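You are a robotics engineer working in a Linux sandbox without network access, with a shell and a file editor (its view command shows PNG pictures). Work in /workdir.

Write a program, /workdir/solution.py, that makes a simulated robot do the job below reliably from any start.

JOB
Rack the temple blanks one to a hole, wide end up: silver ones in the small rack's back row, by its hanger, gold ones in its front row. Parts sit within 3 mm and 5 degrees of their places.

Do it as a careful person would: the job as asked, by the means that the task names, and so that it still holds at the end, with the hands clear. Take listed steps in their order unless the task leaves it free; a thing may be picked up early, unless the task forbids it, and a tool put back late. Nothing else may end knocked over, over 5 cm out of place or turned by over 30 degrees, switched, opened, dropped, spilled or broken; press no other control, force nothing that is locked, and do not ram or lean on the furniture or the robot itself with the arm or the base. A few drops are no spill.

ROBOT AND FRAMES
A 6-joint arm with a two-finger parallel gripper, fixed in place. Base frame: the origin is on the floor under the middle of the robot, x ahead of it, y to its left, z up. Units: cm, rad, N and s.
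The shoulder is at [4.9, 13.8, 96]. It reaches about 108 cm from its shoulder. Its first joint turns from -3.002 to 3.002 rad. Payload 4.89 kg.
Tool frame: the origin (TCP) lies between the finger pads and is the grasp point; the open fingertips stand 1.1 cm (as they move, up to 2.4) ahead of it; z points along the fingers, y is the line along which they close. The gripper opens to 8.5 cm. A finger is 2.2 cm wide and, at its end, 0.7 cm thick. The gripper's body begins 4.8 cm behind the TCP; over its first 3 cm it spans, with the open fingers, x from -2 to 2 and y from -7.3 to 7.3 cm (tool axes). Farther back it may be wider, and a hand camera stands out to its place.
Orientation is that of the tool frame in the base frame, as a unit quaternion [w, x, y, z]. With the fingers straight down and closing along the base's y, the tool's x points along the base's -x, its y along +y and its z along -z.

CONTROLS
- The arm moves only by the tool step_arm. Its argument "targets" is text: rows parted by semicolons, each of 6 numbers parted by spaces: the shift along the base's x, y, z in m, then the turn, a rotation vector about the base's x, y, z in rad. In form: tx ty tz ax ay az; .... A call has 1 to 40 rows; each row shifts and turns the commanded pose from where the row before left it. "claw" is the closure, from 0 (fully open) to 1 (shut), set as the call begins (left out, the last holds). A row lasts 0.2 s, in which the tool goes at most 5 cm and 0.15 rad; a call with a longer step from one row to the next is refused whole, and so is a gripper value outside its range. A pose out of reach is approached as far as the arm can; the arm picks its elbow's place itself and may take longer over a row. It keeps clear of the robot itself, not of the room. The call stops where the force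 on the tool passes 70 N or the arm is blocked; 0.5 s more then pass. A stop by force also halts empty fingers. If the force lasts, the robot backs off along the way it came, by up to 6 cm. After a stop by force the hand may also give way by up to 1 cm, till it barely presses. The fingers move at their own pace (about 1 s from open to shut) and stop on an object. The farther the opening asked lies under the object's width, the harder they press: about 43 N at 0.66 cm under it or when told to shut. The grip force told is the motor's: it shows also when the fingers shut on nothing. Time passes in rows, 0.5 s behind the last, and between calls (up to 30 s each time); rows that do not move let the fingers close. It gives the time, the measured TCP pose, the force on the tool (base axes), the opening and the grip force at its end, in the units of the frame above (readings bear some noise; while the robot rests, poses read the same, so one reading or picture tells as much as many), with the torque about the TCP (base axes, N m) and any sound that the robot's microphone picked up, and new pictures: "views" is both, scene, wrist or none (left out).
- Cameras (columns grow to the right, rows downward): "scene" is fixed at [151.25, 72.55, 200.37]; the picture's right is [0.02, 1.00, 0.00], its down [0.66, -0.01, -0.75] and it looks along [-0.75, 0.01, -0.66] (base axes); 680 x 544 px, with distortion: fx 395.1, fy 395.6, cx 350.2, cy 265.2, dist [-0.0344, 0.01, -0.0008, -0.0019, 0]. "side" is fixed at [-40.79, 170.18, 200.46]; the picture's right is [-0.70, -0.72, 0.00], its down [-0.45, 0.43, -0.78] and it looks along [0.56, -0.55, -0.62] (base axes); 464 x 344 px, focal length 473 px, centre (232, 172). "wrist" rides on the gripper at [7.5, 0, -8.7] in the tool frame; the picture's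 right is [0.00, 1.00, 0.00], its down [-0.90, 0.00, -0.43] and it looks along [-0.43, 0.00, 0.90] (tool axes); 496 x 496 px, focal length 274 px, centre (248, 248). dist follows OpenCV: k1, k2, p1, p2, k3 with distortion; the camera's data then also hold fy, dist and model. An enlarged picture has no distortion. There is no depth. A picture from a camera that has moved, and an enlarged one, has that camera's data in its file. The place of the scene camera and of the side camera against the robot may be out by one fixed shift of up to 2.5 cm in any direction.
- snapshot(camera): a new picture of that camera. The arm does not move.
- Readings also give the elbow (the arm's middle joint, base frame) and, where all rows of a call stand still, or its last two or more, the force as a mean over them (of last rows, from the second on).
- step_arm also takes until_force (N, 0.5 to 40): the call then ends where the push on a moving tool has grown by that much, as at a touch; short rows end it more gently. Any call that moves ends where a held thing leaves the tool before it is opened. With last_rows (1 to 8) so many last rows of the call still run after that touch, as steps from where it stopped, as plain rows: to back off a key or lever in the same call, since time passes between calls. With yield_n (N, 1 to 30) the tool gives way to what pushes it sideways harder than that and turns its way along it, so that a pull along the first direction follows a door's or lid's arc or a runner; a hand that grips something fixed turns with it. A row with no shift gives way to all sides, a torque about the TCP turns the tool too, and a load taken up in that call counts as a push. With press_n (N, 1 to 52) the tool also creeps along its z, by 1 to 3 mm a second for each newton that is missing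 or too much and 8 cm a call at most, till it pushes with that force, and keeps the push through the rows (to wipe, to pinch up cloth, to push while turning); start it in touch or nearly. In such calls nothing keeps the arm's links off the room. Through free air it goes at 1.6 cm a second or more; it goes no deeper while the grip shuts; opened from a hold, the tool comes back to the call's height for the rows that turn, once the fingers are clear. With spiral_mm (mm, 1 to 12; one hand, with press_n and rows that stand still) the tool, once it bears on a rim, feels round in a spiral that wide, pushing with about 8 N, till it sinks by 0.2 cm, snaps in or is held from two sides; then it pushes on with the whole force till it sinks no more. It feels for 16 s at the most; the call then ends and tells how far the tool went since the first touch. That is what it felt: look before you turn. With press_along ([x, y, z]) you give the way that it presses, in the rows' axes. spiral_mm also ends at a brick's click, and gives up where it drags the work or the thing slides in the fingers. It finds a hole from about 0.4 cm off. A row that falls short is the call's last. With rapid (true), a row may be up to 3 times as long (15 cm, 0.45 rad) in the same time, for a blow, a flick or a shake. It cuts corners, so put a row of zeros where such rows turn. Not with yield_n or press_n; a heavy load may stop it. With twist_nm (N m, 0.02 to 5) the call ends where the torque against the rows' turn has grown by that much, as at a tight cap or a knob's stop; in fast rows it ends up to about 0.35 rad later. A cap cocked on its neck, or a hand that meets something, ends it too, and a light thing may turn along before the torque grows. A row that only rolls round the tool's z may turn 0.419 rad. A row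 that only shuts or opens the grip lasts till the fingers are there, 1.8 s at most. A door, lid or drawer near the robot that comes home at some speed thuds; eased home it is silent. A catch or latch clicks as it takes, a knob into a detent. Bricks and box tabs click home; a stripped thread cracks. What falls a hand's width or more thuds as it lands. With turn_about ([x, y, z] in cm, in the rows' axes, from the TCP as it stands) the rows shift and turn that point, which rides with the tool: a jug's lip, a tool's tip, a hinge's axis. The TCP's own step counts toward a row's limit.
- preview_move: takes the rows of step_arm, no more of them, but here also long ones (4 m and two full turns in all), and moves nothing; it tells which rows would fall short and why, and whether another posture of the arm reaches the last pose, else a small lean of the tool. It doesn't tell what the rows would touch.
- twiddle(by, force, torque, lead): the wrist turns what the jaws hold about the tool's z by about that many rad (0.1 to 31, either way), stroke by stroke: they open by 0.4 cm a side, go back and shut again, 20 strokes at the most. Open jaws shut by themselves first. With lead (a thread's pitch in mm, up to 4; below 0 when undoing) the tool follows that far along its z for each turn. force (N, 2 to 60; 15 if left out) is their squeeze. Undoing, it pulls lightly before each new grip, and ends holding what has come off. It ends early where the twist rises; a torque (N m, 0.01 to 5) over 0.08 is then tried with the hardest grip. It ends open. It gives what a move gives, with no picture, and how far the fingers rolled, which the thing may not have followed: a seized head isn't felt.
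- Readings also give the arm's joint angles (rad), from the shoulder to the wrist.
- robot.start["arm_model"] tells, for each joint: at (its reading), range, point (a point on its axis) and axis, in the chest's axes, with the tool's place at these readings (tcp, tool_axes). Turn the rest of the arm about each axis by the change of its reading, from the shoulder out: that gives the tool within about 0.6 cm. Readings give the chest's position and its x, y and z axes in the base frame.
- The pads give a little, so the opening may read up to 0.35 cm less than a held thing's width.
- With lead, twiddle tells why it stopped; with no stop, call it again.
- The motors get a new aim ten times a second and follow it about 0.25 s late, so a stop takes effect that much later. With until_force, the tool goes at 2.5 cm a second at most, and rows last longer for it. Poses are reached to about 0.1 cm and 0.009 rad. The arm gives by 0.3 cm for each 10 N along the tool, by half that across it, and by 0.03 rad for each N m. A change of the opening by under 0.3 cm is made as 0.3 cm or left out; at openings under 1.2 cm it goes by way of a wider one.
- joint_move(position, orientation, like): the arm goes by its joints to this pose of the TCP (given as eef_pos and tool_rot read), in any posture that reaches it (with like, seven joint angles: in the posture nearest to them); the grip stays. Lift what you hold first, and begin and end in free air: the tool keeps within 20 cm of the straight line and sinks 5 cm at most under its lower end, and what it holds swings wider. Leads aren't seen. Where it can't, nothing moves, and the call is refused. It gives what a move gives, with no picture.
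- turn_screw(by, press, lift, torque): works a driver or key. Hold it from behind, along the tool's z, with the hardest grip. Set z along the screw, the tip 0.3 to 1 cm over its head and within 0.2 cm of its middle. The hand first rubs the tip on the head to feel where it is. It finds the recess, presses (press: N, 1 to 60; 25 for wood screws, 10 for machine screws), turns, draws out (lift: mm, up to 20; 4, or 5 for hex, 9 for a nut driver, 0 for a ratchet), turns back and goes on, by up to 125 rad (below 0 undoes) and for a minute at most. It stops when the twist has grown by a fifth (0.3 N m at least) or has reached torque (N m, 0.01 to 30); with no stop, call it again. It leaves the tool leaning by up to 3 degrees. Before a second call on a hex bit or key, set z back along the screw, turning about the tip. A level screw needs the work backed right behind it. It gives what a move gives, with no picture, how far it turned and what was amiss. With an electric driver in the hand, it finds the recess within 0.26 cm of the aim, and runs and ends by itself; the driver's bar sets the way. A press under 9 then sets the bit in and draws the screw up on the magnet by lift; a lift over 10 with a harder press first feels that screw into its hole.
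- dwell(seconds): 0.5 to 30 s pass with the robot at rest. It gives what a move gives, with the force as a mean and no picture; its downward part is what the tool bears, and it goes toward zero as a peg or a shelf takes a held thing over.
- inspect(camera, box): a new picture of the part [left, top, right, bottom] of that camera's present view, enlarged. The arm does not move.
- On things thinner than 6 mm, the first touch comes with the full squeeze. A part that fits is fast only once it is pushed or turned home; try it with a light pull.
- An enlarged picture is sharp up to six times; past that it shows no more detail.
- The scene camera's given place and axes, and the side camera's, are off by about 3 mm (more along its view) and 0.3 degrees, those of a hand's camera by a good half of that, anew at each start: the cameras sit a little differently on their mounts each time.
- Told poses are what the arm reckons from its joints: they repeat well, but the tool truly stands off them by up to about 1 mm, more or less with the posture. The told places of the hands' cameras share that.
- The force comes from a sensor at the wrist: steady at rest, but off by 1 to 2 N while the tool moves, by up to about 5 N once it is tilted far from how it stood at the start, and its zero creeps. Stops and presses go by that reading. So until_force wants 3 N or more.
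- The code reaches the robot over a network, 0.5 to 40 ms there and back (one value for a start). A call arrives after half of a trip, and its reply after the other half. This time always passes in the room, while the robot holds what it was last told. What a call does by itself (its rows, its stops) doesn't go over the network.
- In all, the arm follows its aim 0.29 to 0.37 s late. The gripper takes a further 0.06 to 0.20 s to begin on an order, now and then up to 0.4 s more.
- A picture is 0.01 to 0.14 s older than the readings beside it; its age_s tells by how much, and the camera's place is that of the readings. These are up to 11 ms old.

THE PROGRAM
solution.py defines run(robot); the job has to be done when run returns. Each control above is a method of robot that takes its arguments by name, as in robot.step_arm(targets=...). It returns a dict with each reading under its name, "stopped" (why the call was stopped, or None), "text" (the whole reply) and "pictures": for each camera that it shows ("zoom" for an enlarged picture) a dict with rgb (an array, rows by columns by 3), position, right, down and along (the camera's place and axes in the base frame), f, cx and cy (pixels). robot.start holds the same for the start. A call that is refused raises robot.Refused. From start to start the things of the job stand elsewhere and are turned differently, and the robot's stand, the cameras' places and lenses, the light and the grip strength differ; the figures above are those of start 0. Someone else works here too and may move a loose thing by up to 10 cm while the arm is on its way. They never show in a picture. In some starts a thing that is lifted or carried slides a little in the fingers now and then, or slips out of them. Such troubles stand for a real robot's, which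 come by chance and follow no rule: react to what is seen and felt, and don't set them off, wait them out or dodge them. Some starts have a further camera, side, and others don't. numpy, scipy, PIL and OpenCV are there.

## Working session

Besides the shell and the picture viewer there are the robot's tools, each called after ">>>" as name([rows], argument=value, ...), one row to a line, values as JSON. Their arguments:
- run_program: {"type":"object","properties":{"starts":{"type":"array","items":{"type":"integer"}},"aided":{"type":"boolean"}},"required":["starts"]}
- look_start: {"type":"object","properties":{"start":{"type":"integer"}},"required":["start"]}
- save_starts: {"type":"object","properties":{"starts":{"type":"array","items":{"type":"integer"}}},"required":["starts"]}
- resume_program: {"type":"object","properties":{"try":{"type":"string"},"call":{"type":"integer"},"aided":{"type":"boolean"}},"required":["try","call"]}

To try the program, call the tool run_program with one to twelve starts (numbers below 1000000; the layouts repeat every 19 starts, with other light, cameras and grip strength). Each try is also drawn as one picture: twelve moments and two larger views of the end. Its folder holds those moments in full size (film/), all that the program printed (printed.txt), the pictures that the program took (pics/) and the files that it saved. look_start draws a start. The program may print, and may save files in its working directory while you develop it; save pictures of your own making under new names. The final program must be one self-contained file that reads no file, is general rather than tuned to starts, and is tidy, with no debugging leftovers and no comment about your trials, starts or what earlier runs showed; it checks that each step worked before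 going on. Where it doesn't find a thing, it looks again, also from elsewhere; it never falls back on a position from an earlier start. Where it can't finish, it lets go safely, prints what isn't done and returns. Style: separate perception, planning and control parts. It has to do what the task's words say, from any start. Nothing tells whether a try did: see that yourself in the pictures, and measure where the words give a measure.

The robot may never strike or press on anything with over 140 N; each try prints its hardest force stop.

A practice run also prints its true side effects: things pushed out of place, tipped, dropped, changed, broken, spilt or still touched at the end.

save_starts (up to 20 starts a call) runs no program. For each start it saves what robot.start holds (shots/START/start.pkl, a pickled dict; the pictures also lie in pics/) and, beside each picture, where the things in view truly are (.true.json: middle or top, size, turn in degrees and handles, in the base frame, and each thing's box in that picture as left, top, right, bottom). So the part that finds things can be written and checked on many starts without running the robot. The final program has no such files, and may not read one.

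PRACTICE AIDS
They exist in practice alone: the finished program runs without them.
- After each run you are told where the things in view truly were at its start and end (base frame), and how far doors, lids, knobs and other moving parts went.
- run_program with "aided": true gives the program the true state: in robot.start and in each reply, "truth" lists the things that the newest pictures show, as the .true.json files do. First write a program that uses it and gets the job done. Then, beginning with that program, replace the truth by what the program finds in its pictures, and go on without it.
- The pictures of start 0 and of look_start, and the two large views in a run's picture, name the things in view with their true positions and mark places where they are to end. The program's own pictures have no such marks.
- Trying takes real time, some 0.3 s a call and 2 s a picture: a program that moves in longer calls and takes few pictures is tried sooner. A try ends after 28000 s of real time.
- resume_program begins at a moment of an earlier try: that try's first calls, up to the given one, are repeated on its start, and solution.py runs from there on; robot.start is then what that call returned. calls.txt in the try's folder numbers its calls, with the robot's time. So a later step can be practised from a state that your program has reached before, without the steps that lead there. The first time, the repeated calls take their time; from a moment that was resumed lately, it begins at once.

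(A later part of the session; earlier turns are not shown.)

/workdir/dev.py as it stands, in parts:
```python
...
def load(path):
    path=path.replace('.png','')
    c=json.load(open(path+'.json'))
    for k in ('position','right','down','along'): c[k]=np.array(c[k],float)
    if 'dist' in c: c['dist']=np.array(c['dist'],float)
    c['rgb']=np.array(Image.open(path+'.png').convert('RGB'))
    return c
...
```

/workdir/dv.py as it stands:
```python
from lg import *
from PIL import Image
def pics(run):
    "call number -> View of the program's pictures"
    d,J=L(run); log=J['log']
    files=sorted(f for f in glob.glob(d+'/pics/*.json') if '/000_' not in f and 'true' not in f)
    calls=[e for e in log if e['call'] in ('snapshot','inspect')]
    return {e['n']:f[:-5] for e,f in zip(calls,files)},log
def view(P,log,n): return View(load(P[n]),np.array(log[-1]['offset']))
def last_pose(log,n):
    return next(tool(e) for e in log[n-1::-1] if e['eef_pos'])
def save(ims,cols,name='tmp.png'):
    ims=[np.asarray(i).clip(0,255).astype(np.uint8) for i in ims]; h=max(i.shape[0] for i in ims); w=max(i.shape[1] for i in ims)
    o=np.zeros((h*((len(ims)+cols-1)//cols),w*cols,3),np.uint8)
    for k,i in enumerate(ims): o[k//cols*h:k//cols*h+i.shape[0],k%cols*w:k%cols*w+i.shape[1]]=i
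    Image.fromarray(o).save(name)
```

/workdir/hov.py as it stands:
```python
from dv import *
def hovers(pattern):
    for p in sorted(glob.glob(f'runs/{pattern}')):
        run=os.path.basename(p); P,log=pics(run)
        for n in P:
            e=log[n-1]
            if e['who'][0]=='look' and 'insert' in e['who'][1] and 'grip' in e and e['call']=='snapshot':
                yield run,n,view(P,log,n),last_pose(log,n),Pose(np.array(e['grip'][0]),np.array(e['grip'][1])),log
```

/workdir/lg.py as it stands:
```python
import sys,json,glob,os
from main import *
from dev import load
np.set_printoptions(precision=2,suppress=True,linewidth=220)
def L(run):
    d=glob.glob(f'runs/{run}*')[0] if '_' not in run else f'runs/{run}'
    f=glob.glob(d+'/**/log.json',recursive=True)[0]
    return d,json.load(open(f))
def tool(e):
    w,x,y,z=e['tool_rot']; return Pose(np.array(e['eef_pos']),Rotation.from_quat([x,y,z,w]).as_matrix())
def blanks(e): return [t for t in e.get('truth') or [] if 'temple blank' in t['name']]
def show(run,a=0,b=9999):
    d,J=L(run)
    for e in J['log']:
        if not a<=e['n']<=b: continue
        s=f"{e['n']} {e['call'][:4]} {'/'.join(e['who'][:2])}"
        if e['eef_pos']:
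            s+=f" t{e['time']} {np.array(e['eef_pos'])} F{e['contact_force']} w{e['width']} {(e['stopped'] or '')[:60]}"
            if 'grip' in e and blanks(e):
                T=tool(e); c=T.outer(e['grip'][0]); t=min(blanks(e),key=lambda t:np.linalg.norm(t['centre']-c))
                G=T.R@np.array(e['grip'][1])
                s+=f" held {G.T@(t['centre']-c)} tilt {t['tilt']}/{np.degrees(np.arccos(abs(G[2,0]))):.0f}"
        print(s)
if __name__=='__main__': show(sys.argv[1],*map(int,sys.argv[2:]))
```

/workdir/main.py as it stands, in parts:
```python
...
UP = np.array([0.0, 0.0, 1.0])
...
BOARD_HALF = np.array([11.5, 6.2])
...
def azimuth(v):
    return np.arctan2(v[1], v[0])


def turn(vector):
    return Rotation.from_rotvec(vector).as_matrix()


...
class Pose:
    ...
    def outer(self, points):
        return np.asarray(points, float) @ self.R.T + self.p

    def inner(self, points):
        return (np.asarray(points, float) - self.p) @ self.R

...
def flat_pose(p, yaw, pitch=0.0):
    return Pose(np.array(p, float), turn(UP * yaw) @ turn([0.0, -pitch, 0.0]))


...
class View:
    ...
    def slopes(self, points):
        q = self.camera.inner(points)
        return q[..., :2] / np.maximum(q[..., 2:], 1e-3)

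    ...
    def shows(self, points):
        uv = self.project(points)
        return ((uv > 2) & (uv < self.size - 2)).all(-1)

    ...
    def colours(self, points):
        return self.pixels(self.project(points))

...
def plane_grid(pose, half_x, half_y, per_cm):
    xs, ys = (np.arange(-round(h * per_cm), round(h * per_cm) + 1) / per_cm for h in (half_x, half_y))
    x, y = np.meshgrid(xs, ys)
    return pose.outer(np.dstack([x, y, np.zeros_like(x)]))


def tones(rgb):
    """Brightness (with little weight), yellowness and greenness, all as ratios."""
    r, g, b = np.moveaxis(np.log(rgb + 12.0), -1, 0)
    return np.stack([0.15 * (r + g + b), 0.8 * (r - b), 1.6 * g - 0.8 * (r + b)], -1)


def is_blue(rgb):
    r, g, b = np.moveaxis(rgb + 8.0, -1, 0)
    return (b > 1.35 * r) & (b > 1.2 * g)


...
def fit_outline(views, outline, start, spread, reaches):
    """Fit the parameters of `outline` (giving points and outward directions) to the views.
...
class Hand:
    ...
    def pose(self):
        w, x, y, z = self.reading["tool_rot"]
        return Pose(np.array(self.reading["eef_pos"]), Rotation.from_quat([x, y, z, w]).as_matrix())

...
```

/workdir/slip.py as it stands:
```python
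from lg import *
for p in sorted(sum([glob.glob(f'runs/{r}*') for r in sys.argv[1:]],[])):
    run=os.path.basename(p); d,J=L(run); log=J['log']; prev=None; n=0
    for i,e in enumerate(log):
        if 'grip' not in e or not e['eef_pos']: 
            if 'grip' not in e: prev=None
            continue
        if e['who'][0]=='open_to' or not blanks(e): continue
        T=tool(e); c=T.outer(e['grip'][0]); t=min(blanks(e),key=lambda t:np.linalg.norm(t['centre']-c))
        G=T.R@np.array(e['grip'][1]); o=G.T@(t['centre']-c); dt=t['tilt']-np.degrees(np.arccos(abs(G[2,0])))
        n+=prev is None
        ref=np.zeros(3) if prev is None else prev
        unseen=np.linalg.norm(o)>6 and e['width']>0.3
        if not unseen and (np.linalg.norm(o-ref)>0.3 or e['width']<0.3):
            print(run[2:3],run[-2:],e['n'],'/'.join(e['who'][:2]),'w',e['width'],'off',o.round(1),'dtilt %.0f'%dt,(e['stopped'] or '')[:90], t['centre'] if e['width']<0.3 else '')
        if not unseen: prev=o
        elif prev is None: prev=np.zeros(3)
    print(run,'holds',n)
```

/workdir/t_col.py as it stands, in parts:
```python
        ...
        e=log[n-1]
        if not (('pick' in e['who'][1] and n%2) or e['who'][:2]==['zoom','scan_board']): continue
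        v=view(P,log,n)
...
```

View /workdir/start0/pics/000_scene.png

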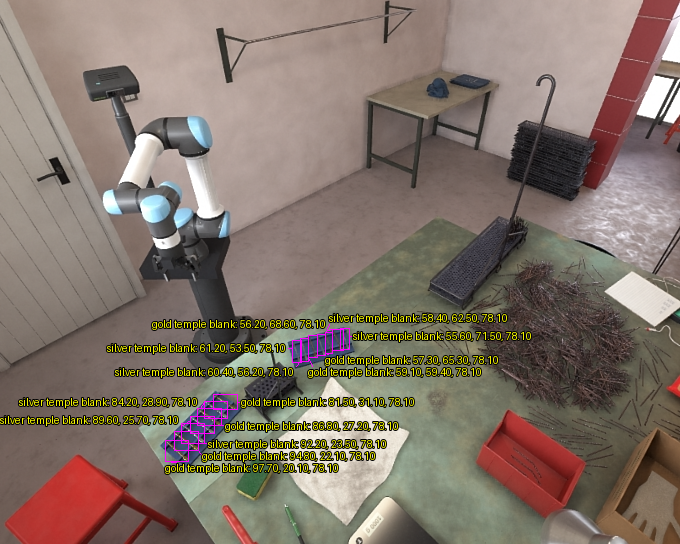

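```bash
cd /workdir && ls runs/010_start33 runs/010_start33/film; ls runs/010_start33/pics | head -20; ls runs/010_start33/pics | wc -l; head -30 runs/010_start33/calls.txt; python - <<'E'
import json
d=json.load(open('runs/010_start33/log.json'))
for t in d['start']['truth'][:30]: print(t)
E
```

```text
runs/010_start33:
calls.txt
film
film.png
log.json
pics
printed.txt
solution.py

runs/010_start33/film:
00_0s.png
01_24s.png
02_42s.png
03_64s.png
04_91s.png
05_122s.png
06_146s.png
07_186s.png
08_232s.png
09_291s.png
10_345s.png
11_407s.png
000_scene.json
000_scene.png
000_side.json
000_side.png
000_wrist.json
000_wrist.png
002_wrist.json
002_wrist.png
003_zoom.json
003_zoom.png
007_wrist.json
007_wrist.png
008_zoom.json
008_zoom.png
011_wrist.json
011_wrist.png
012_zoom.json
012_zoom.png
014_wrist.json
014_wrist.png
110
1 3.3 s step_arm
2 3.3 s snapshot
3 3.9 s inspect
4 5.9 s step_arm
5 8.3 s step_arm
6 8.4 s snapshot
7 8.4 s inspect
8 13.0 s step_arm
9 13.0 s snapshot
10 13.1 s inspect
11 15.2 s step_arm
12 15.2 s snapshot
13 17.6 s step_arm
14 18.9 s step_arm
15 20.3 s step_arm
16 24.5 s step_arm
17 24.5 s snapshot
18 26.3 s step_arm
19 30.4 s step_arm
20 31.6 s step_arm
21 33.4 s step_arm
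22 33.5 s snapshot
23 37.1 s step_arm
24 37.2 s snapshot
25 39.6 s step_arm
26 40.9 s step_arm
27 42.3 s step_arm
28 46.5 s step_arm
29 46.5 s snapshot
30 48.2 s step_arm
{'name': 'silver temple blank', 'centre': [36.7, 63.1, 78.1], 'size': [0.8, 0.3, 10.4], 'yaw': -33.0, 'tilt': 90, 'foot_top_z': [77.9, 78.2]}
{'name': 'gold temple blank', 'centre': [39.0, 61.4, 78.1], 'size': [0.8, 0.3, 10.4], 'yaw': -29.0, 'tilt': 90, 'foot_top_z': [77.9, 78.2]}
{'name': 'gold temple blank', 'centre': [42.0, 59.6, 78.1], 'size': [0.8, 0.3, 10.4], 'yaw': -33.0, 'tilt': 90, 'foot_top_z': [77.9, 78.2]}
{'name': 'silver temple blank', 'centre': [44.7, 58.2, 78.1], 'size': [0.8, 0.3, 10.4], 'yaw': -31.0, 'tilt': 90, 'foot_top_z': [77.9, 78.2]}
{'name': 'gold temple blank', 'centre': [47.3, 56.3, 78.1], 'size': [0.8, 0.3, 10.4], 'yaw': -31.0, 'tilt': 90, 'foot_top_z': [77.9, 78.2]}
{'name': 'silver temple blank', 'centre': [50.3, 54.8, 78.1], 'size': [0.8, 0.3, 10.4], 'yaw': -33.0, 'tilt': 90, 'foot_top_z': [77.9, 78.2]}
{'name': 'silver temple blank', 'centre': [52.8, 53.3, 78.1], 'size': [0.8, 0.3, 10.4], 'yaw': -29.0, 'tilt': 90, 'foot_top_z': [77.9, 78.2]}
{'name': 'gold temple blank', 'centre': [74.3, 32.0, 78.1], 'size': [0.8, 0.3, 10.4], 'yaw': -52.0, 'tilt': 90, 'foot_top_z': [77.9, 78.2]}
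{'name': 'silver temple blank', 'centre': [76.1, 29.0, 78.1], 'size': [0.8, 0.3, 10.4], 'yaw': -55.0, 'tilt': 90, 'foot_top_z': [77.9, 78.2]}
{'name': 'gold temple blank', 'centre': [78.1, 26.6, 78.1], 'size': [0.8, 0.3, 10.4], 'yaw': -53.0, 'tilt': 90, 'foot_top_z': [77.9, 78.2]}
{'name': 'silver temple blank', 'centre': [80.1, 24.2, 78.1], 'size': [0.8, 0.3, 10.4], 'yaw': -53.0, 'tilt': 90, 'foot_top_z': [77.9, 78.2]}
{'name': 'silver temple blank', 'centre': [81.8, 21.2, 78.1], 'size': [0.8, 0.3, 10.4], 'yaw': -55.0, 'tilt': 90, 'foot_top_z': [77.9, 78.2]}
{'name': 'gold temple blank', 'centre': [83.8, 19.1, 78.1], 'size': [0.8, 0.3, 10.4], 'yaw': -51.0, 'tilt': 90, 'foot_top_z': [77.9, 78.2]}
{'name': 'gold temple blank', 'centre': [85.9, 16.2, 78.1], 'size': [0.8, 0.3, 10.4], 'yaw': -55.0, 'tilt': 90, 'foot_top_z': [77.9, 78.2]}
```

View /workdir/runs/010_start33/film.png

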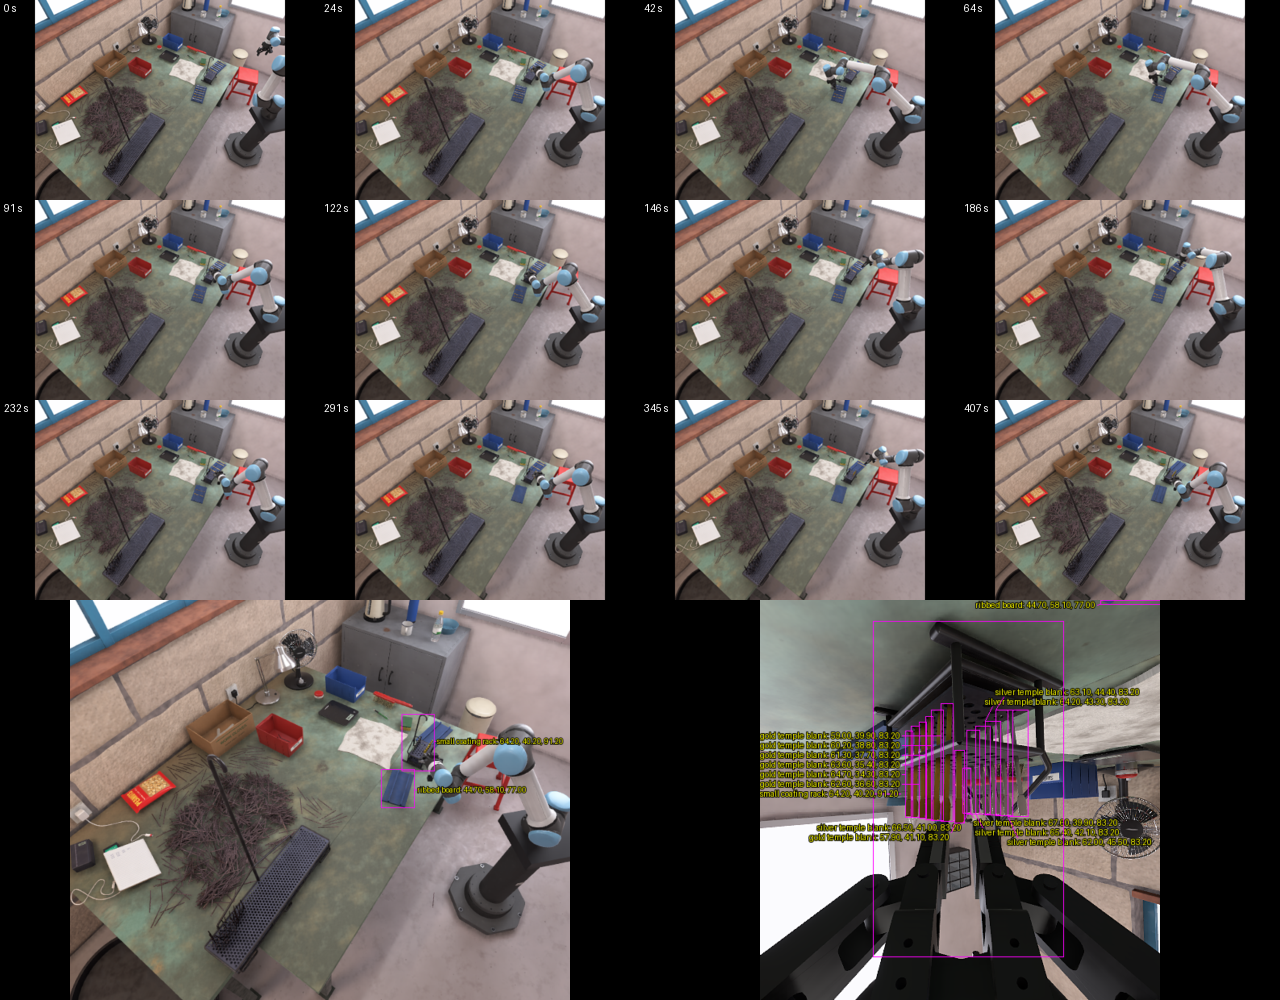

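```bash
cd /workdir && python - <<'E'
from dv import *
P,log=pics('010_start33')
ns=[n for n in P if 'insert' in log[n-1]['who'][1]]
print(ns)
save([view(P,log,n).rgb for n in (ns[10],ns[11],ns[-2],ns[-1])],2)
E
cat dev.py; tail -30 runs/010_start33/printed.txt
```

```text
[17, 22, 29, 34, 41, 46, 53, 58, 65, 70, 86, 91, 107, 112, 119, 124, 131, 136, 143, 148, 155, 160, 167, 172, 188, 193, 209, 214]
import json, numpy as np, cv2, pickle
from PIL import Image
def load(path):
    path=path.replace('.png','')
    c=json.load(open(path+'.json'))
    for k in ('position','right','down','along'): c[k]=np.array(c[k],float)
    if 'dist' in c: c['dist']=np.array(c['dist'],float)
    c['rgb']=np.array(Image.open(path+'.png').convert('RGB'))
    return c
def ray(c,u,v):
    d=c['along']+c['right']*(u-c['cx'])/c['f']+c['down']*(v-c['cy'])/c.get('fy',c['f'])
    return d/np.linalg.norm(d)
def onz(c,u,v,z):
    d=ray(c,u,v); return c['position']+d*(z-c['position'][2])/d[2]
def tri(obs):
    A=np.zeros((3,3));b=np.zeros(3)
    for c,u,v in obs:
        d=ray(c,u,v);M=np.eye(3)-np.outer(d,d);A+=M;b+=M@c['position']
    return np.linalg.solve(A,b)
def proj(c,P):
    q=np.asarray(P,float)-c['position']; z=q@c['along']
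    return np.stack([c['cx']+c['f']*(q@c['right'])/z,c['cy']+c.get('fy',c['f'])*(q@c['down'])/z],-1)
def ortho(c,o,ex,ey,xr,yr,s):
    xs=np.arange(xr[0],xr[1],1/s); ys=np.arange(yr[0],yr[1],1/s)
    X,Y=np.meshgrid(xs,ys)
    P=np.asarray(o)+X[...,None]*np.asarray(ex)+Y[...,None]*np.asarray(ey)
    uv=proj(c,P).astype(np.float32)-0.5
    return cv2.remap(c['rgb'],uv[...,0],uv[...,1],cv2.INTER_CUBIC)
calls 214 sim None real 496
```

View /workdir/tmp.png

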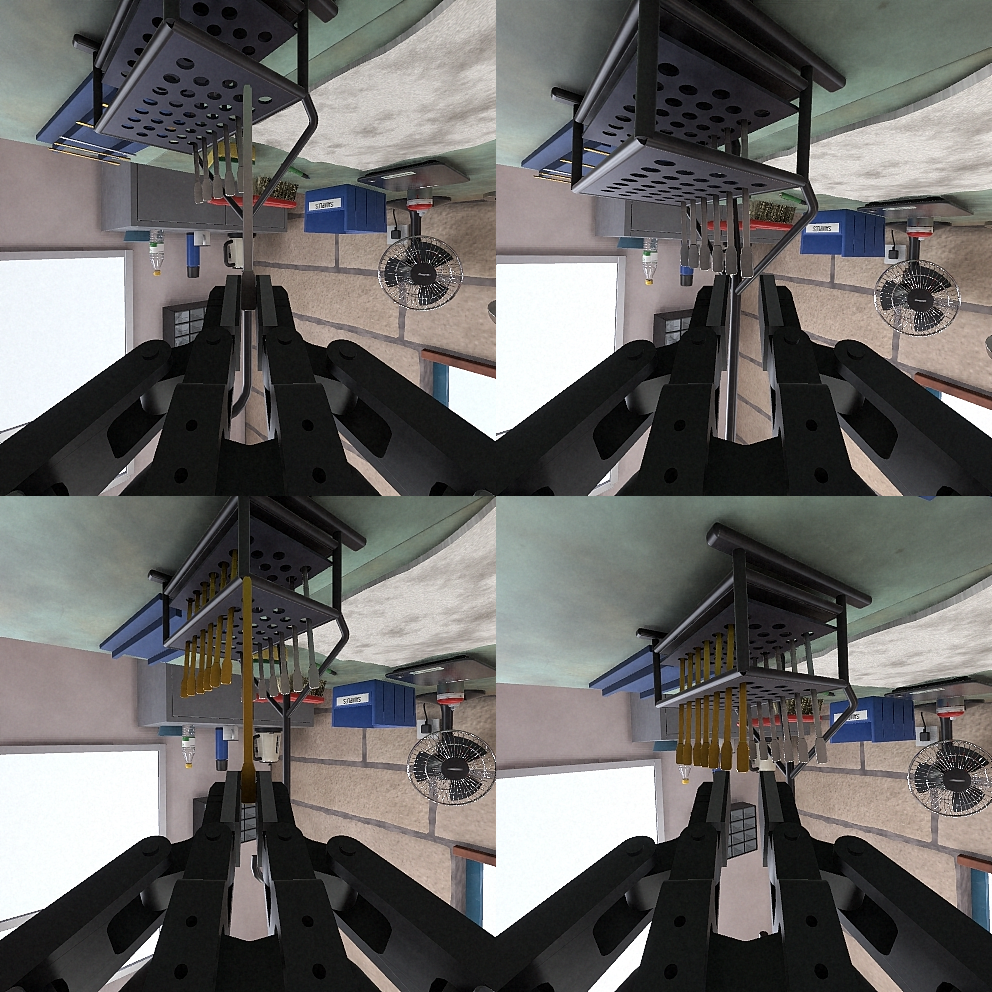

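```bash
cd /workdir && python slip.py 008 009 010 007 2>&1 | cut -c1-200; python - <<'E'
from lg import *
import collections
for p in sorted(glob.glob('runs/008*')):
    run=os.path.basename(p); d,J=L(run); log=J['log']
    print(run, len(log), open(d+'/printed.txt').read()[-160:].replace('\n',' | '))
E
```

```text
007_start20 holds 15
007_start7 holds 1
008_start21 holds 18
008_start22 holds 25
008_start25 holds 17
008_start26 holds 16
8 28 78 travel/_insert w 0.0 off [ 1.6  8.4 -9.1] dtilt -29 stopped in row 15: the held thing left the tool; the commanded pose is now the measured on [65.6, 48.9, 83.2]
008_start28 holds 6
8 29 15 _pick/rack_one w 0.0 off [ 0.1 -0.6 -3.9] dtilt 0 stopped in row 4: the held thing left the tool; the commanded pose is now the measured one [49.9, 47.6, 78.1]
008_start29 holds 1
8 31 124 _pick/rack_one w 0.0 off [ 0.1  0.  -3.8] dtilt 0 stopped in row 4: the held thing left the tool; the commanded pose is now the measured one [67.1, 37.2, 78.1]
008_start31 holds 10
8 32 76 _pick/rack_one w 0.78 off [ 0.  -0.  -1.9] dtilt -20  
8 32 80 _insert/rack_one w 0.78 off [-1.6 -0.9 -0.7] dtilt 8 stopped in row 13: the force on the tool changed by as much as was asked; the commanded po 
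8 32 131 _pick/rack_one w 0.78 off [0.1 0.1 0.3] dtilt 0  
8 32 179 _pick/rack_one w 0.78 off [ 0.1 -0.   0.3] dtilt 0  
8 32 180 travel/_insert w 0.78 off [ 0.   0.1 -0. ] dtilt 2  
008_start32 holds 21
008_start33 holds 18
8 34 27 _pick/rack_one w 0.77 off [ 0.1 -0.1  0.3] dtilt 0  
8 34 64 _pick/rack_one w 0.77 off [ 0.  -0.   0.3] dtilt 0  
8 34 77 _pick/rack_one w 0.77 off [ 0.1 -0.1  0.3] dtilt 0  
8 34 78 travel/_insert w 0.77 off [ 0.3 -0.  -0. ] dtilt -0  
8 34 90 _pick/rack_one w 0.77 off [ 0.  -0.1  0.3] dtilt 0  
8 34 91 travel/_insert w 0.77 off [0.2 0.  0.1] dtilt -0  
8 34 104 travel/_insert w 0.77 off [ 0.2 -0.  -0.2] dtilt 2  
8 34 115 _pick/rack_one w 0.77 off [ 0.1 -0.   0.3] dtilt 0  
8 34 128 _pick/rack_one w 0.77 off [ 0.1 -0.   0.3] dtilt 0  
8 34 167 _pick/rack_one w 0.38 off [-0.1 -0.1  0.3] dtilt 0  
008_start34 holds 14
8 35 166 _pick/rack_one w 0.76 off [ 0.2 -0.   0.3] dtilt 0  
008_start35 holds 14
008_start37 holds 12
9 26 20 _insert/rack_one w 0.75 off [-1.1  0.   0.3] dtilt 5 stopped in row 14: the force on the tool changed by as much as was asked; the commanded po 
9 26 77 _insert/rack_one w 0.75 off [ 0.3 -0.1 -0.3] dtilt 3 stopped in row 17: the force on the tool changed by as much as was asked; the commanded po 
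9 26 133 travel/_insert w 0.0 off [-3.5  4.7 -3. ] dtilt 49 stopped in row 7: the held thing left the tool; the commanded pose is now the measured one [40.1, 57.6, 78.4]
009_start26 holds 10
9 33 15 _pick/rack_one w 0.76 off [ 0.2 -0.   0.2] dtilt 0  
9 33 33 _insert/rack_one w 0.72 off [-0.9 -0.   0.5] dtilt 4 stopped in row 14: the force on the tool changed by as much as was asked; the commanded po 
9 33 93 _pick/rack_one w 0.76 off [0.2 0.  0.3] dtilt 0  
9 33 98 _insert/rack_one w 0.68 off [-1.6  0.2  0.6] dtilt 4 stopped in row 12: the force on the tool changed by as much as was asked; the commanded po 
9 33 156 _pick/rack_one w 0.76 off [0.2 0.  0.2] dtilt 0  
9 33 163 _insert/rack_one w 0.72 off [-1.   0.1  0.7] dtilt 10 stopped in row 14: the force on the tool changed by as much as was asked; the commanded po 
9 33 237 _insert/rack_one w 0.72 off [0.5 0.  0.4] dtilt 7  
009_start33 holds 18
9 35 20 _insert/rack_one w 0.76 off [0.4 0.  0.4] dtilt 5  
9 35 75 _insert/rack_one w 0.76 off [ 0.4 -0.   0.5] dtilt 4  
9 35 129 _insert/rack_one w 0.76 off [0.3 0.  0.4] dtilt 5  
9 35 183 _insert/rack_one w 0.72 off [-1.1 -0.   0.5] dtilt 10 stopped in row 15: the force on the tool changed by as much as was asked; the commanded po 
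009_start35 holds 14
010_start33 holds 18
010_start35 holds 14
008_start21 221 calls 221 sim None real 775 | 
008_start22 290 calls 290 sim None real 1033 | 
008_start25 214 calls 214 sim None real 742 | 
008_start26 204 calls 204 sim None real 688 | 
008_start28 78 on.py", line 885, in travel |     raise Setback("the arm was stopped on its way") | <run_path>.Setback: the arm was stopped on its way |  | calls 78 sim 140.9 real 281 | 
008_start29 15 ^ |   File "solution.py", line 1107, in _pick |     raise Setback("a blank was not gripped") | <run_path>.Setback: a blank was not gripped |  | calls 15 sim 19.6 real 48 | 
008_start31 124  File "solution.py", line 1107, in _pick |     raise Setback("a blank was not gripped") | <run_path>.Setback: a blank was not gripped |  | calls 124 sim 227.0 real 450 | 
008_start32 251 calls 251 sim None real 856 | 
008_start33 226 calls 226 sim None real 836 | 
008_start34 183 ile "solution.py", line 1005, in rack_one |     raise Setback("no blank can be reached") | <run_path>.Setback: no blank can be reached |  | calls 183 sim None real 668 | 
008_start35 187 calls 187 sim None real 720 | 
008_start37 172 e "solution.py", line 1100, in _pick |     raise Setback("the fingers met something") | <run_path>.Setback: the fingers met something |  | calls 172 sim 318.9 real 634 | 
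```

```bash
cd /workdir && cat > t_held.py <<'E'
from hov import *
import pickle
if not os.path.exists('hov.pkl') or len(sys.argv)>1:
    D=[]
    for pat in sys.argv[1:] or ('008*','009*','010*'):
        for run,n,v,T,g,log in hovers(pat):
            G=T@g
            e=next((x for x in log[n-1:n+1] if blanks(x)),None)
            t=min(blanks(log[n-1]),key=lambda t:np.linalg.norm(t['centre']-G.p)) if blanks(log[n-1]) else None
            v.rgb=v.rgb.astype(np.uint8)
            D.append((run,n,v,T,g,None if t is None else (G.inner(t['centre']),t['tilt']-np.degrees(np.arccos(abs(G.R[2,0]))))))
    pickle.dump(D,open('hov.pkl','wb'))
D=pickle.load(open('hov.pkl','rb'))
for d in D: d[2].rgb=d[2].rgb.astype(np.float32)
def held_ends(view,pose):
    step=0.02
    s=np.arange(-7.5,6.5,step)
    def shade(*ys):
        strip=np.array([[[x,y,0.0] for x in s] for y in ys])
        return gaussian_filter1d(np.log(view.colours(pose.outer(strip)).mean(0)+40),0.04/step,axis=0)
    inside,left,right=shade(-0.08,0,0.08),shade(-0.42,-0.36),shade(0.36,0.42)
    jump=np.linalg.norm(np.roll(inside,5,0)-np.roll(inside,-5,0),axis=1); jump[:5]=jump[-5:]=0
    stands_out=np.minimum(*(np.linalg.norm(inside-side,axis=1) for side in (left,right)))
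    drift=np.linalg.norm(np.roll(inside,5,0)-np.roll(inside,-5,0),axis=1)
    shaft=s<2.5
    ev=(np.minimum(stands_out/0.25,1)-0.5-A*np.clip(jump/0.25-0.6,0,2))*shaft
    cum=np.cumsum(ev[::-1])[::-1]*step
    score=np.roll(cum,-8)+B*np.minimum(jump,0.8)
    score[~shaft]=-9; score[:8]=-9
    k=score.argmax(); k=k-6+jump[k-6:k+7].argmax()
    hd=np.where(s>4.2,jump,0).argmax()
    return s[k]+5.2,s[hd]-5.2,jump[k],jump[hd]
if __name__=='__main__':
  for A,B in ((0,1),(1,1),(2,1),(2,0.5),(3,1)):
    R=np.array([held_ends(v,T@g) for run,n,v,T,g,t in D])
    d=R[:,0]-R[:,1]; bad=np.flatnonzero(np.abs(d-np.median(d))>0.2)
    print(A,B,len(D),np.median(R,0),'mad',1.48*np.median(abs(R-np.median(R,0)),0),1.48*np.median(abs(d-np.median(d))),len(bad))
    if (A,B)==(2,1):
      for i in bad: print('  ',D[i][0][2:3],D[i][0][-2:],D[i][1],R[i],D[i][5] and (D[i][5][0].round(1),round(D[i][5][1])))
E
python t_held.py
```

```text
0 1 199 [-1.54  0.1   0.99  1.47] mad [0.74 0.09 0.19 0.31] 0.8287999999999823 157
1 1 199 [0.02 0.1  0.81 1.47] mad [0.24 0.09 0.22 0.31] 0.20719999999999558 79
2 1 199 [0.1  0.1  0.73 1.47] mad [0.15 0.09 0.26 0.31] 0.14799999999999686 58
   8 21 17 [ 0.12 -0.1   0.54  1.75] (array([-0.1,  0. , -0. ]), 0)
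   8 21 30 [0.24 0.02 0.33 1.55] (array([0., 0., 0.]), 1)
   8 21 56 [-0.44  0.1   0.73  1.11] (array([0.1, 0.1, 0.1]), 0)
   8 21 89 [ 0.16 -0.06  0.48  1.04] (array([-0. , -0. , -0.1]), 1)
   8 21 111 [ 0.46 -0.    0.51  1.2 ] (array([ 0. ,  0. , -0.2]), 3)
   8 21 148 [ 0.14 -0.08  0.98  1.24] (array([-0.1, -0. ,  0.1]), 0)
   8 22 39 [-0.38  0.02  0.98  1.61] (array([-0. , -0. , -0.1]), 0)
   8 22 61 [-0.4   0.04  0.95  1.33] (array([ 0., -0., -0.]), 0)
   8 22 82 [-0.38  0.02  1.03  1.12] (array([ 0.1, -0. , -0. ]), 0)
   8 25 43 [-0.38  0.04  1.09  1.77] (array([ 0. , -0. , -0.2]), 0)
   8 25 55 [-0.42  0.04  0.91  1.44] (array([ 0. , -0.1,  0.1]), 0)
   8 25 68 [0.26 0.04 0.42 1.32] (array([ 0.1, -0. , -0.2]), 1)
   8 26 17 [-0.2   0.1   0.86  1.56] (array([ 0.1, -0. ,  0. ]), 1)
   8 26 30 [-0.42  0.08  1.08  2.11] (array([ 0.1, -0. ,  0. ]), 0)
   8 26 42 [-0.5   0.08  0.98  1.9 ] (array([ 0.1, -0.1,  0.1]), 0)
   8 28 17 [-0.38  0.08  0.65  1.68] (array([0.1, 0. , 0. ]), 0)
   8 28 30 [-0.32  0.12  1.03  1.46] (array([ 0.1, -0. ,  0.1]), 0)
   8 28 42 [-0.6   0.1   1.04  1.71] (array([ 0. , -0. ,  0.1]), 0)
   8 28 54 [-0.4   0.1   0.8   1.23] (array([-0. ,  0. ,  0.1]), 0)
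   8 31 29 [-0.32  0.1   0.92  2.01] (array([ 0. , -0.1,  0.1]), 0)
   8 31 54 [-0.42  0.14  0.91  1.73] (array([-0. , -0.1,  0.1]), 0)
   8 31 66 [-0.34  0.08  0.87  2.09] (array([-0. ,  0. ,  0.1]), 0)
   8 31 79 [0.4  0.06 0.43 1.38] (array([-0. ,  0. , -0.2]), 1)
   8 32 17 [-0.3   0.1   1.49  2.09] (array([0. , 0.1, 0. ]), 0)
   8 32 30 [-0.42  0.18  0.87  1.21] (array([0.1, 0.1, 0.1]), 0)
   8 32 43 [-0.4   0.18  0.82  0.77] (array([0.1, 0. , 0. ]), 0)
   8 32 56 [-0.66  0.1   0.79  1.47] (array([0., 0., 0.]), 2)
   8 32 78 [ 3.8  -0.3   0.86  1.54] (array([ 0.1, -0.1, -2. ]), 20)
   8 32 181 [-0.08  0.22  0.96  1.2 ] (array([ 0. ,  0.1, -0. ]), 2)
   8 33 19 [-0.28  0.18  1.13  1.62] (array([0.1, 0. , 0. ]), 0)
   8 33 32 [-0.36  0.16  1.12  1.46] (array([0.1, 0. , 0. ]), 0)
   8 33 44 [-0.46  0.1   1.15  1.47] (array([ 0.1, -0. ,  0.1]), 0)
   8 34 17 [-0.3   0.1   0.9   1.96] (array([ 0.2, -0.1,  0.1]), 0)
   8 34 41 [-0.5   0.1   0.84  1.8 ] (array([ 0.2, -0. ,  0.1]), 0)
   8 34 79 [0.28 0.06 0.3  0.81] (array([ 0.3, -0. , -0. ]), 0)
   8 34 105 [0.42 0.12 0.48 1.36] (array([ 0.2, -0. , -0.2]), 2)
   8 35 17 [-0.08  0.18  0.88  1.48] (array([ 0.1, -0.1,  0.2]), 0)
   8 35 41 [-0.34  0.08  0.86  1.45] (array([-0. , -0. ,  0.1]), 0)
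   8 35 54 [-0.38  0.18  0.73  1.04] (array([0. , 0. , 0.2]), 0)
   8 35 91 [0.38 0.08 0.45 2.14] (array([ 0.1, -0. , -0.2]), 0)
   8 37 31 [-0.4   0.02  0.9   0.91] (array([0.1, 0. , 0. ]), 0)
   8 37 44 [-0.32 -0.    0.87  1.14] (array([0.1, 0. , 0.1]), 0)
   8 37 81 [ 0.16 -0.1   0.48  0.67] (array([0., 0., 0.]), 0)
   9 26 17 [-0.18  0.06  0.95  1.76] (array([ 0.1, -0.1,  0.1]), 0)
   9 26 44 [-0.46  0.1   0.81  0.98] (array([ 0.1, -0.1,  0. ]), 0)
   9 26 60 [-0.26  0.08  0.85  1.51] (array([ 0.1, -0. , -0. ]), 0)
   9 26 74 [-0.36  0.06  0.9   1.57] (array([ 0.1, -0.1, -0. ]), 0)
   9 33 17 [-0.26  0.2   1.07  1.88] (array([0.2, 0. , 0.1]), 0)
   9 35 30 [-0.46  0.16  1.04  1.12] (array([0. , 0. , 0.1]), 1)
   9 35 44 [-0.38  0.1   0.93  1.58] (array([ 0., -0.,  0.]), 0)
   9 35 58 [-0.3   0.08  0.77  1.5 ] (array([ 0. , -0. ,  0.2]), 0)
   9 35 71 [-0.32  0.12  0.92  1.5 ] (array([0. , 0. , 0.1]), 0)
   0 33 17 [-0.22  0.14  1.04  1.95] (array([ 0.1, -0. , -0. ]), 0)
   0 33 29 [-0.34  0.22  1.15  1.58] (array([0.2, 0. , 0.1]), 0)
   0 35 17 [-0.26  0.1   0.85  1.54] (array([ 0. , -0. ,  0.1]), 0)
   0 35 42 [-0.42  0.12  0.98  1.2 ] (array([ 0. , -0.1,  0.1]), 0)
   0 35 54 [-0.4   0.1   0.81  1.02] (array([ 0.1, -0. ,  0.1]), 0)
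   0 35 90 [0.44 0.22 0.43 1.42] (array([ 0.1, -0.1, -0.1]), 0)
2 0.5 199 [0.14 0.1  0.64 1.47] mad [0.09 0.09 0.25 0.31] 0.11839999999999748 37
3 1 199 [0.12 0.1  0.68 1.47] mad [0.12 0.09 0.26 0.31] 0.11839999999999748 46
```

```bash
cd /workdir && cat > t_h2.py <<'E'
from t_held import *
ims=[]
for i,(run,n,v,T,g,t) in enumerate(D):
    if (run[-2:],n) in (('22',39),('25',43),('26',30),('28',42),('32',56),('33',44),('34',41),('35',54),('21',111),('35',91),('37',31),('22',200),('31',79),('34',105)) and run[2]=='8':
        G=T@g
        im=v.colours(plane_grid(Pose(G.outer([-4.5,0,0]),G.R@turn(UP*np.pi/2)),1.1,2.2,40)).copy()
        im[int((2.2+0.7)*40),:12]=(255,0,0)
        ims.append(im)
save(ims,13)
E
python t_h2.py
```

```text
(no output)
```

View /workdir/tmp.png

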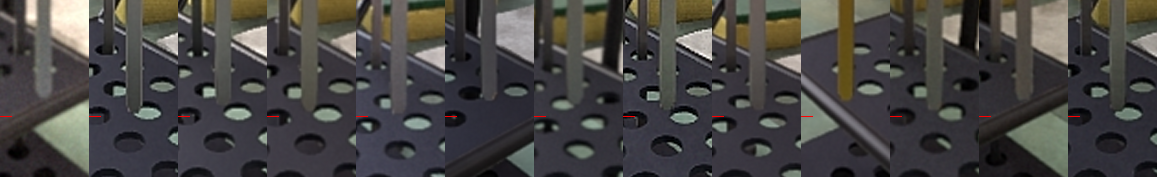

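```bash
cd /workdir && cat > t_b.py <<'E'
from dv import *
import pickle
def find_boards2(view, centre, bench):
    grid = plane_grid(flat_pose([*centre[:2], bench + 0.4], 0), 30, 30, 8)
    blue = (is_blue(view.colours(grid)) & view.shows(grid)).astype(np.uint8)
    blue = cv2.morphologyEx(blue, cv2.MORPH_OPEN, np.ones((5, 5), np.uint8))
    blue = cv2.morphologyEx(blue, cv2.MORPH_CLOSE, np.ones((13, 13), np.uint8))
    boards = []
    for contour in cv2.findContours(blue, cv2.RETR_EXTERNAL, cv2.CHAIN_APPROX_SIMPLE)[0]:
        (u, v), (w, h), degrees = cv2.minAreaRect(contour)
        half = np.array([max(w, h), min(w, h)]) / 16
        if (np.abs(half - BOARD_HALF) < 1.3).all() and cv2.contourArea(contour) > 0.7 * w * h:
            middle = grid[0, 0] + [u / 8, v / 8, -0.4]
            boards.append(flat_pose(middle, np.radians(degrees + (90 if h > w else 0))))
    return boards
def fit_board(view, board):
    t = np.linspace(-0.9, 0.9, 14)[:, None]
    outward = np.repeat([[1, 0, 0], [-1, 0, 0], [0, 1, 0], [0, -1, 0]], len(t), axis=0)
    rim = (outward + np.tile(t, (4, 1)) * np.cross(outward, UP)) * [*BOARD_HALF, 0]
    hidden = ((board.inner(view.camera.p) - rim) * outward).sum(1) < 0
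    rim[hidden, 2] = 0.8
    def outline(x):
        guess = flat_pose([*x[:2], board.p[2]], x[2])
        return guess.outer(rim), outward @ guess.R.T
    x, on = fit_outline([view], outline, [*board.p[:2], azimuth(board.R[:, 0])], np.array([1, 1, 0.1]), (0.6, 0.3))
    return flat_pose([*x[:2], board.p[2]], x[2]),on.mean()
for p in sorted(glob.glob('runs/008*')):
    run=os.path.basename(p); P,log=pics(run)
    for n in P:
        e=log[n-1]
        if e['who'][:2]==['look','scan_board']:
            v=view(P,log,n); T=[t for t in e['truth'] if 'board' in t['name']]
            t=min(T,key=lambda t:np.linalg.norm(v.slopes(np.array(t['centre'],float))-[0,-.2])); c=np.array(t['centre'])
            b=find_boards2(v,c,76)
            if not b: print(run,'none'); continue
            b=min(b,key=lambda b:np.linalg.norm(b.p-c)); f,on=fit_board(v,b)
            dy=lambda b:(np.degrees(azimuth(b.R[:,0]))-t['yaw']+45)%90-45
            print(run[-2:],b.inner(c)[:2],round(dy(b),1),f.inner(c)[:2],round(dy(f),1),round(on,2))
print(t)
D=pickle.load(open('hov.pkl','rb')); S={'s':[],'g':[]}
for run,n,v,T,g,t in D:
    v.rgb=v.rgb.astype(np.float32); G=T@g
    pts=np.array([[[s,y,0.15] for s in np.linspace(-4.6,4.8,40)] for y in (-0.1,0,0.1)])
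    rgb=v.colours(G.outer(pts)).reshape(-1,3); tn=tones(rgb)
    y=np.percentile(tn[:,1],80)
    S['g' if y>0.4 else 's'].append([y,np.median(tn[:,1]),np.median(tn[:,2]),np.percentile(rgb,75)])
for k in S: print(k,len(S[k]),np.min(S[k],0),np.max(S[k],0))
E
python t_b.py
```

```text
21 [0.02 0.  ] 0.6 [ 0.05 -0.05] 0.5 0.7
21 [-0.07  0.  ] 0.4 [-0.02 -0.03] 0.3 0.57
22 [-0.13 -0.07] 0.4 [-0.04 -0.15] 0.3 0.79
22 [-0.18 -0.04] 0.0 [-0.05 -0.12] -0.1 0.84
25 [-0.09  0.21] -0.6 [-0.06  0.11] -0.7 0.89
25 [-0.39  0.14] 0.2 [-0.11  0.05] 0.1 0.84
26 [ 0.01 -0.04] 0.6 [-0.11 -0.08] 0.5 0.55
26 [-0.24 -0.  ] 0.4 [-0.16 -0.08] 0.4 0.39
28 [0.09 0.15] 0.4 [-0.03  0.06] 0.3 0.88
28 [-0.42  0.06] -0.2 [-0.1  -0.02] -0.2 0.79
29 [-0.07  0.07] -0.0 [-0.02 -0.  ] -0.1 0.8
29 [-0.31  0.08] -0.0 [-0.01  0.01] -0.1 0.68
31 [-0.04  0.22] 0.2 [-0.05  0.12] 0.1 0.91
31 [-0.23  0.23] 0.1 [-0.06  0.14] -0.2 0.86
32 [0.18 0.  ] 0.0 [ 0.08 -0.05] -0.0 0.54
32 [0.01 0.05] 0.7 [ 0.02 -0.01] 0.6 0.52
33 [ 0.01 -0.07] -0.1 [ 0.02 -0.13] -0.2 0.75
33 [-0.08 -0.01] -0.5 [-0.01 -0.07] -0.5 0.66
34 [-0.07 -0.01] 0.0 [-0.06 -0.05] -0.1 0.25
34 [0.08 0.11] 0.3 [-0.11  0.05] 0.4 0.32
35 [0.17 0.07] -0.1 [-0.06 -0.  ] -0.1 0.55
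35 [-0.13  0.07] 0.1 [-0.04  0.01] -0.1 0.77
37 [-0.05  0.18] -0.0 [-0.09  0.09] -0.2 0.89
37 [-0.1   0.21] -0.0 [-0.16  0.13] -0.0 0.89
{'name': 'ribbed board', 'centre': [75.8, 27.0, 77.0], 'size': [23.0, 12.4, 2.0], 'yaw': -37.0, 'tilt': 0, 'foot_top_z': [76.0, 78.0]}
s 110 [ 0.08  0.03 -0.07 75.51] [  0.2    0.18   0.04 114.67]
g 89 [ 0.97  0.83  0.4  68.85] [  1.1    1.04   0.52 104.39]
```

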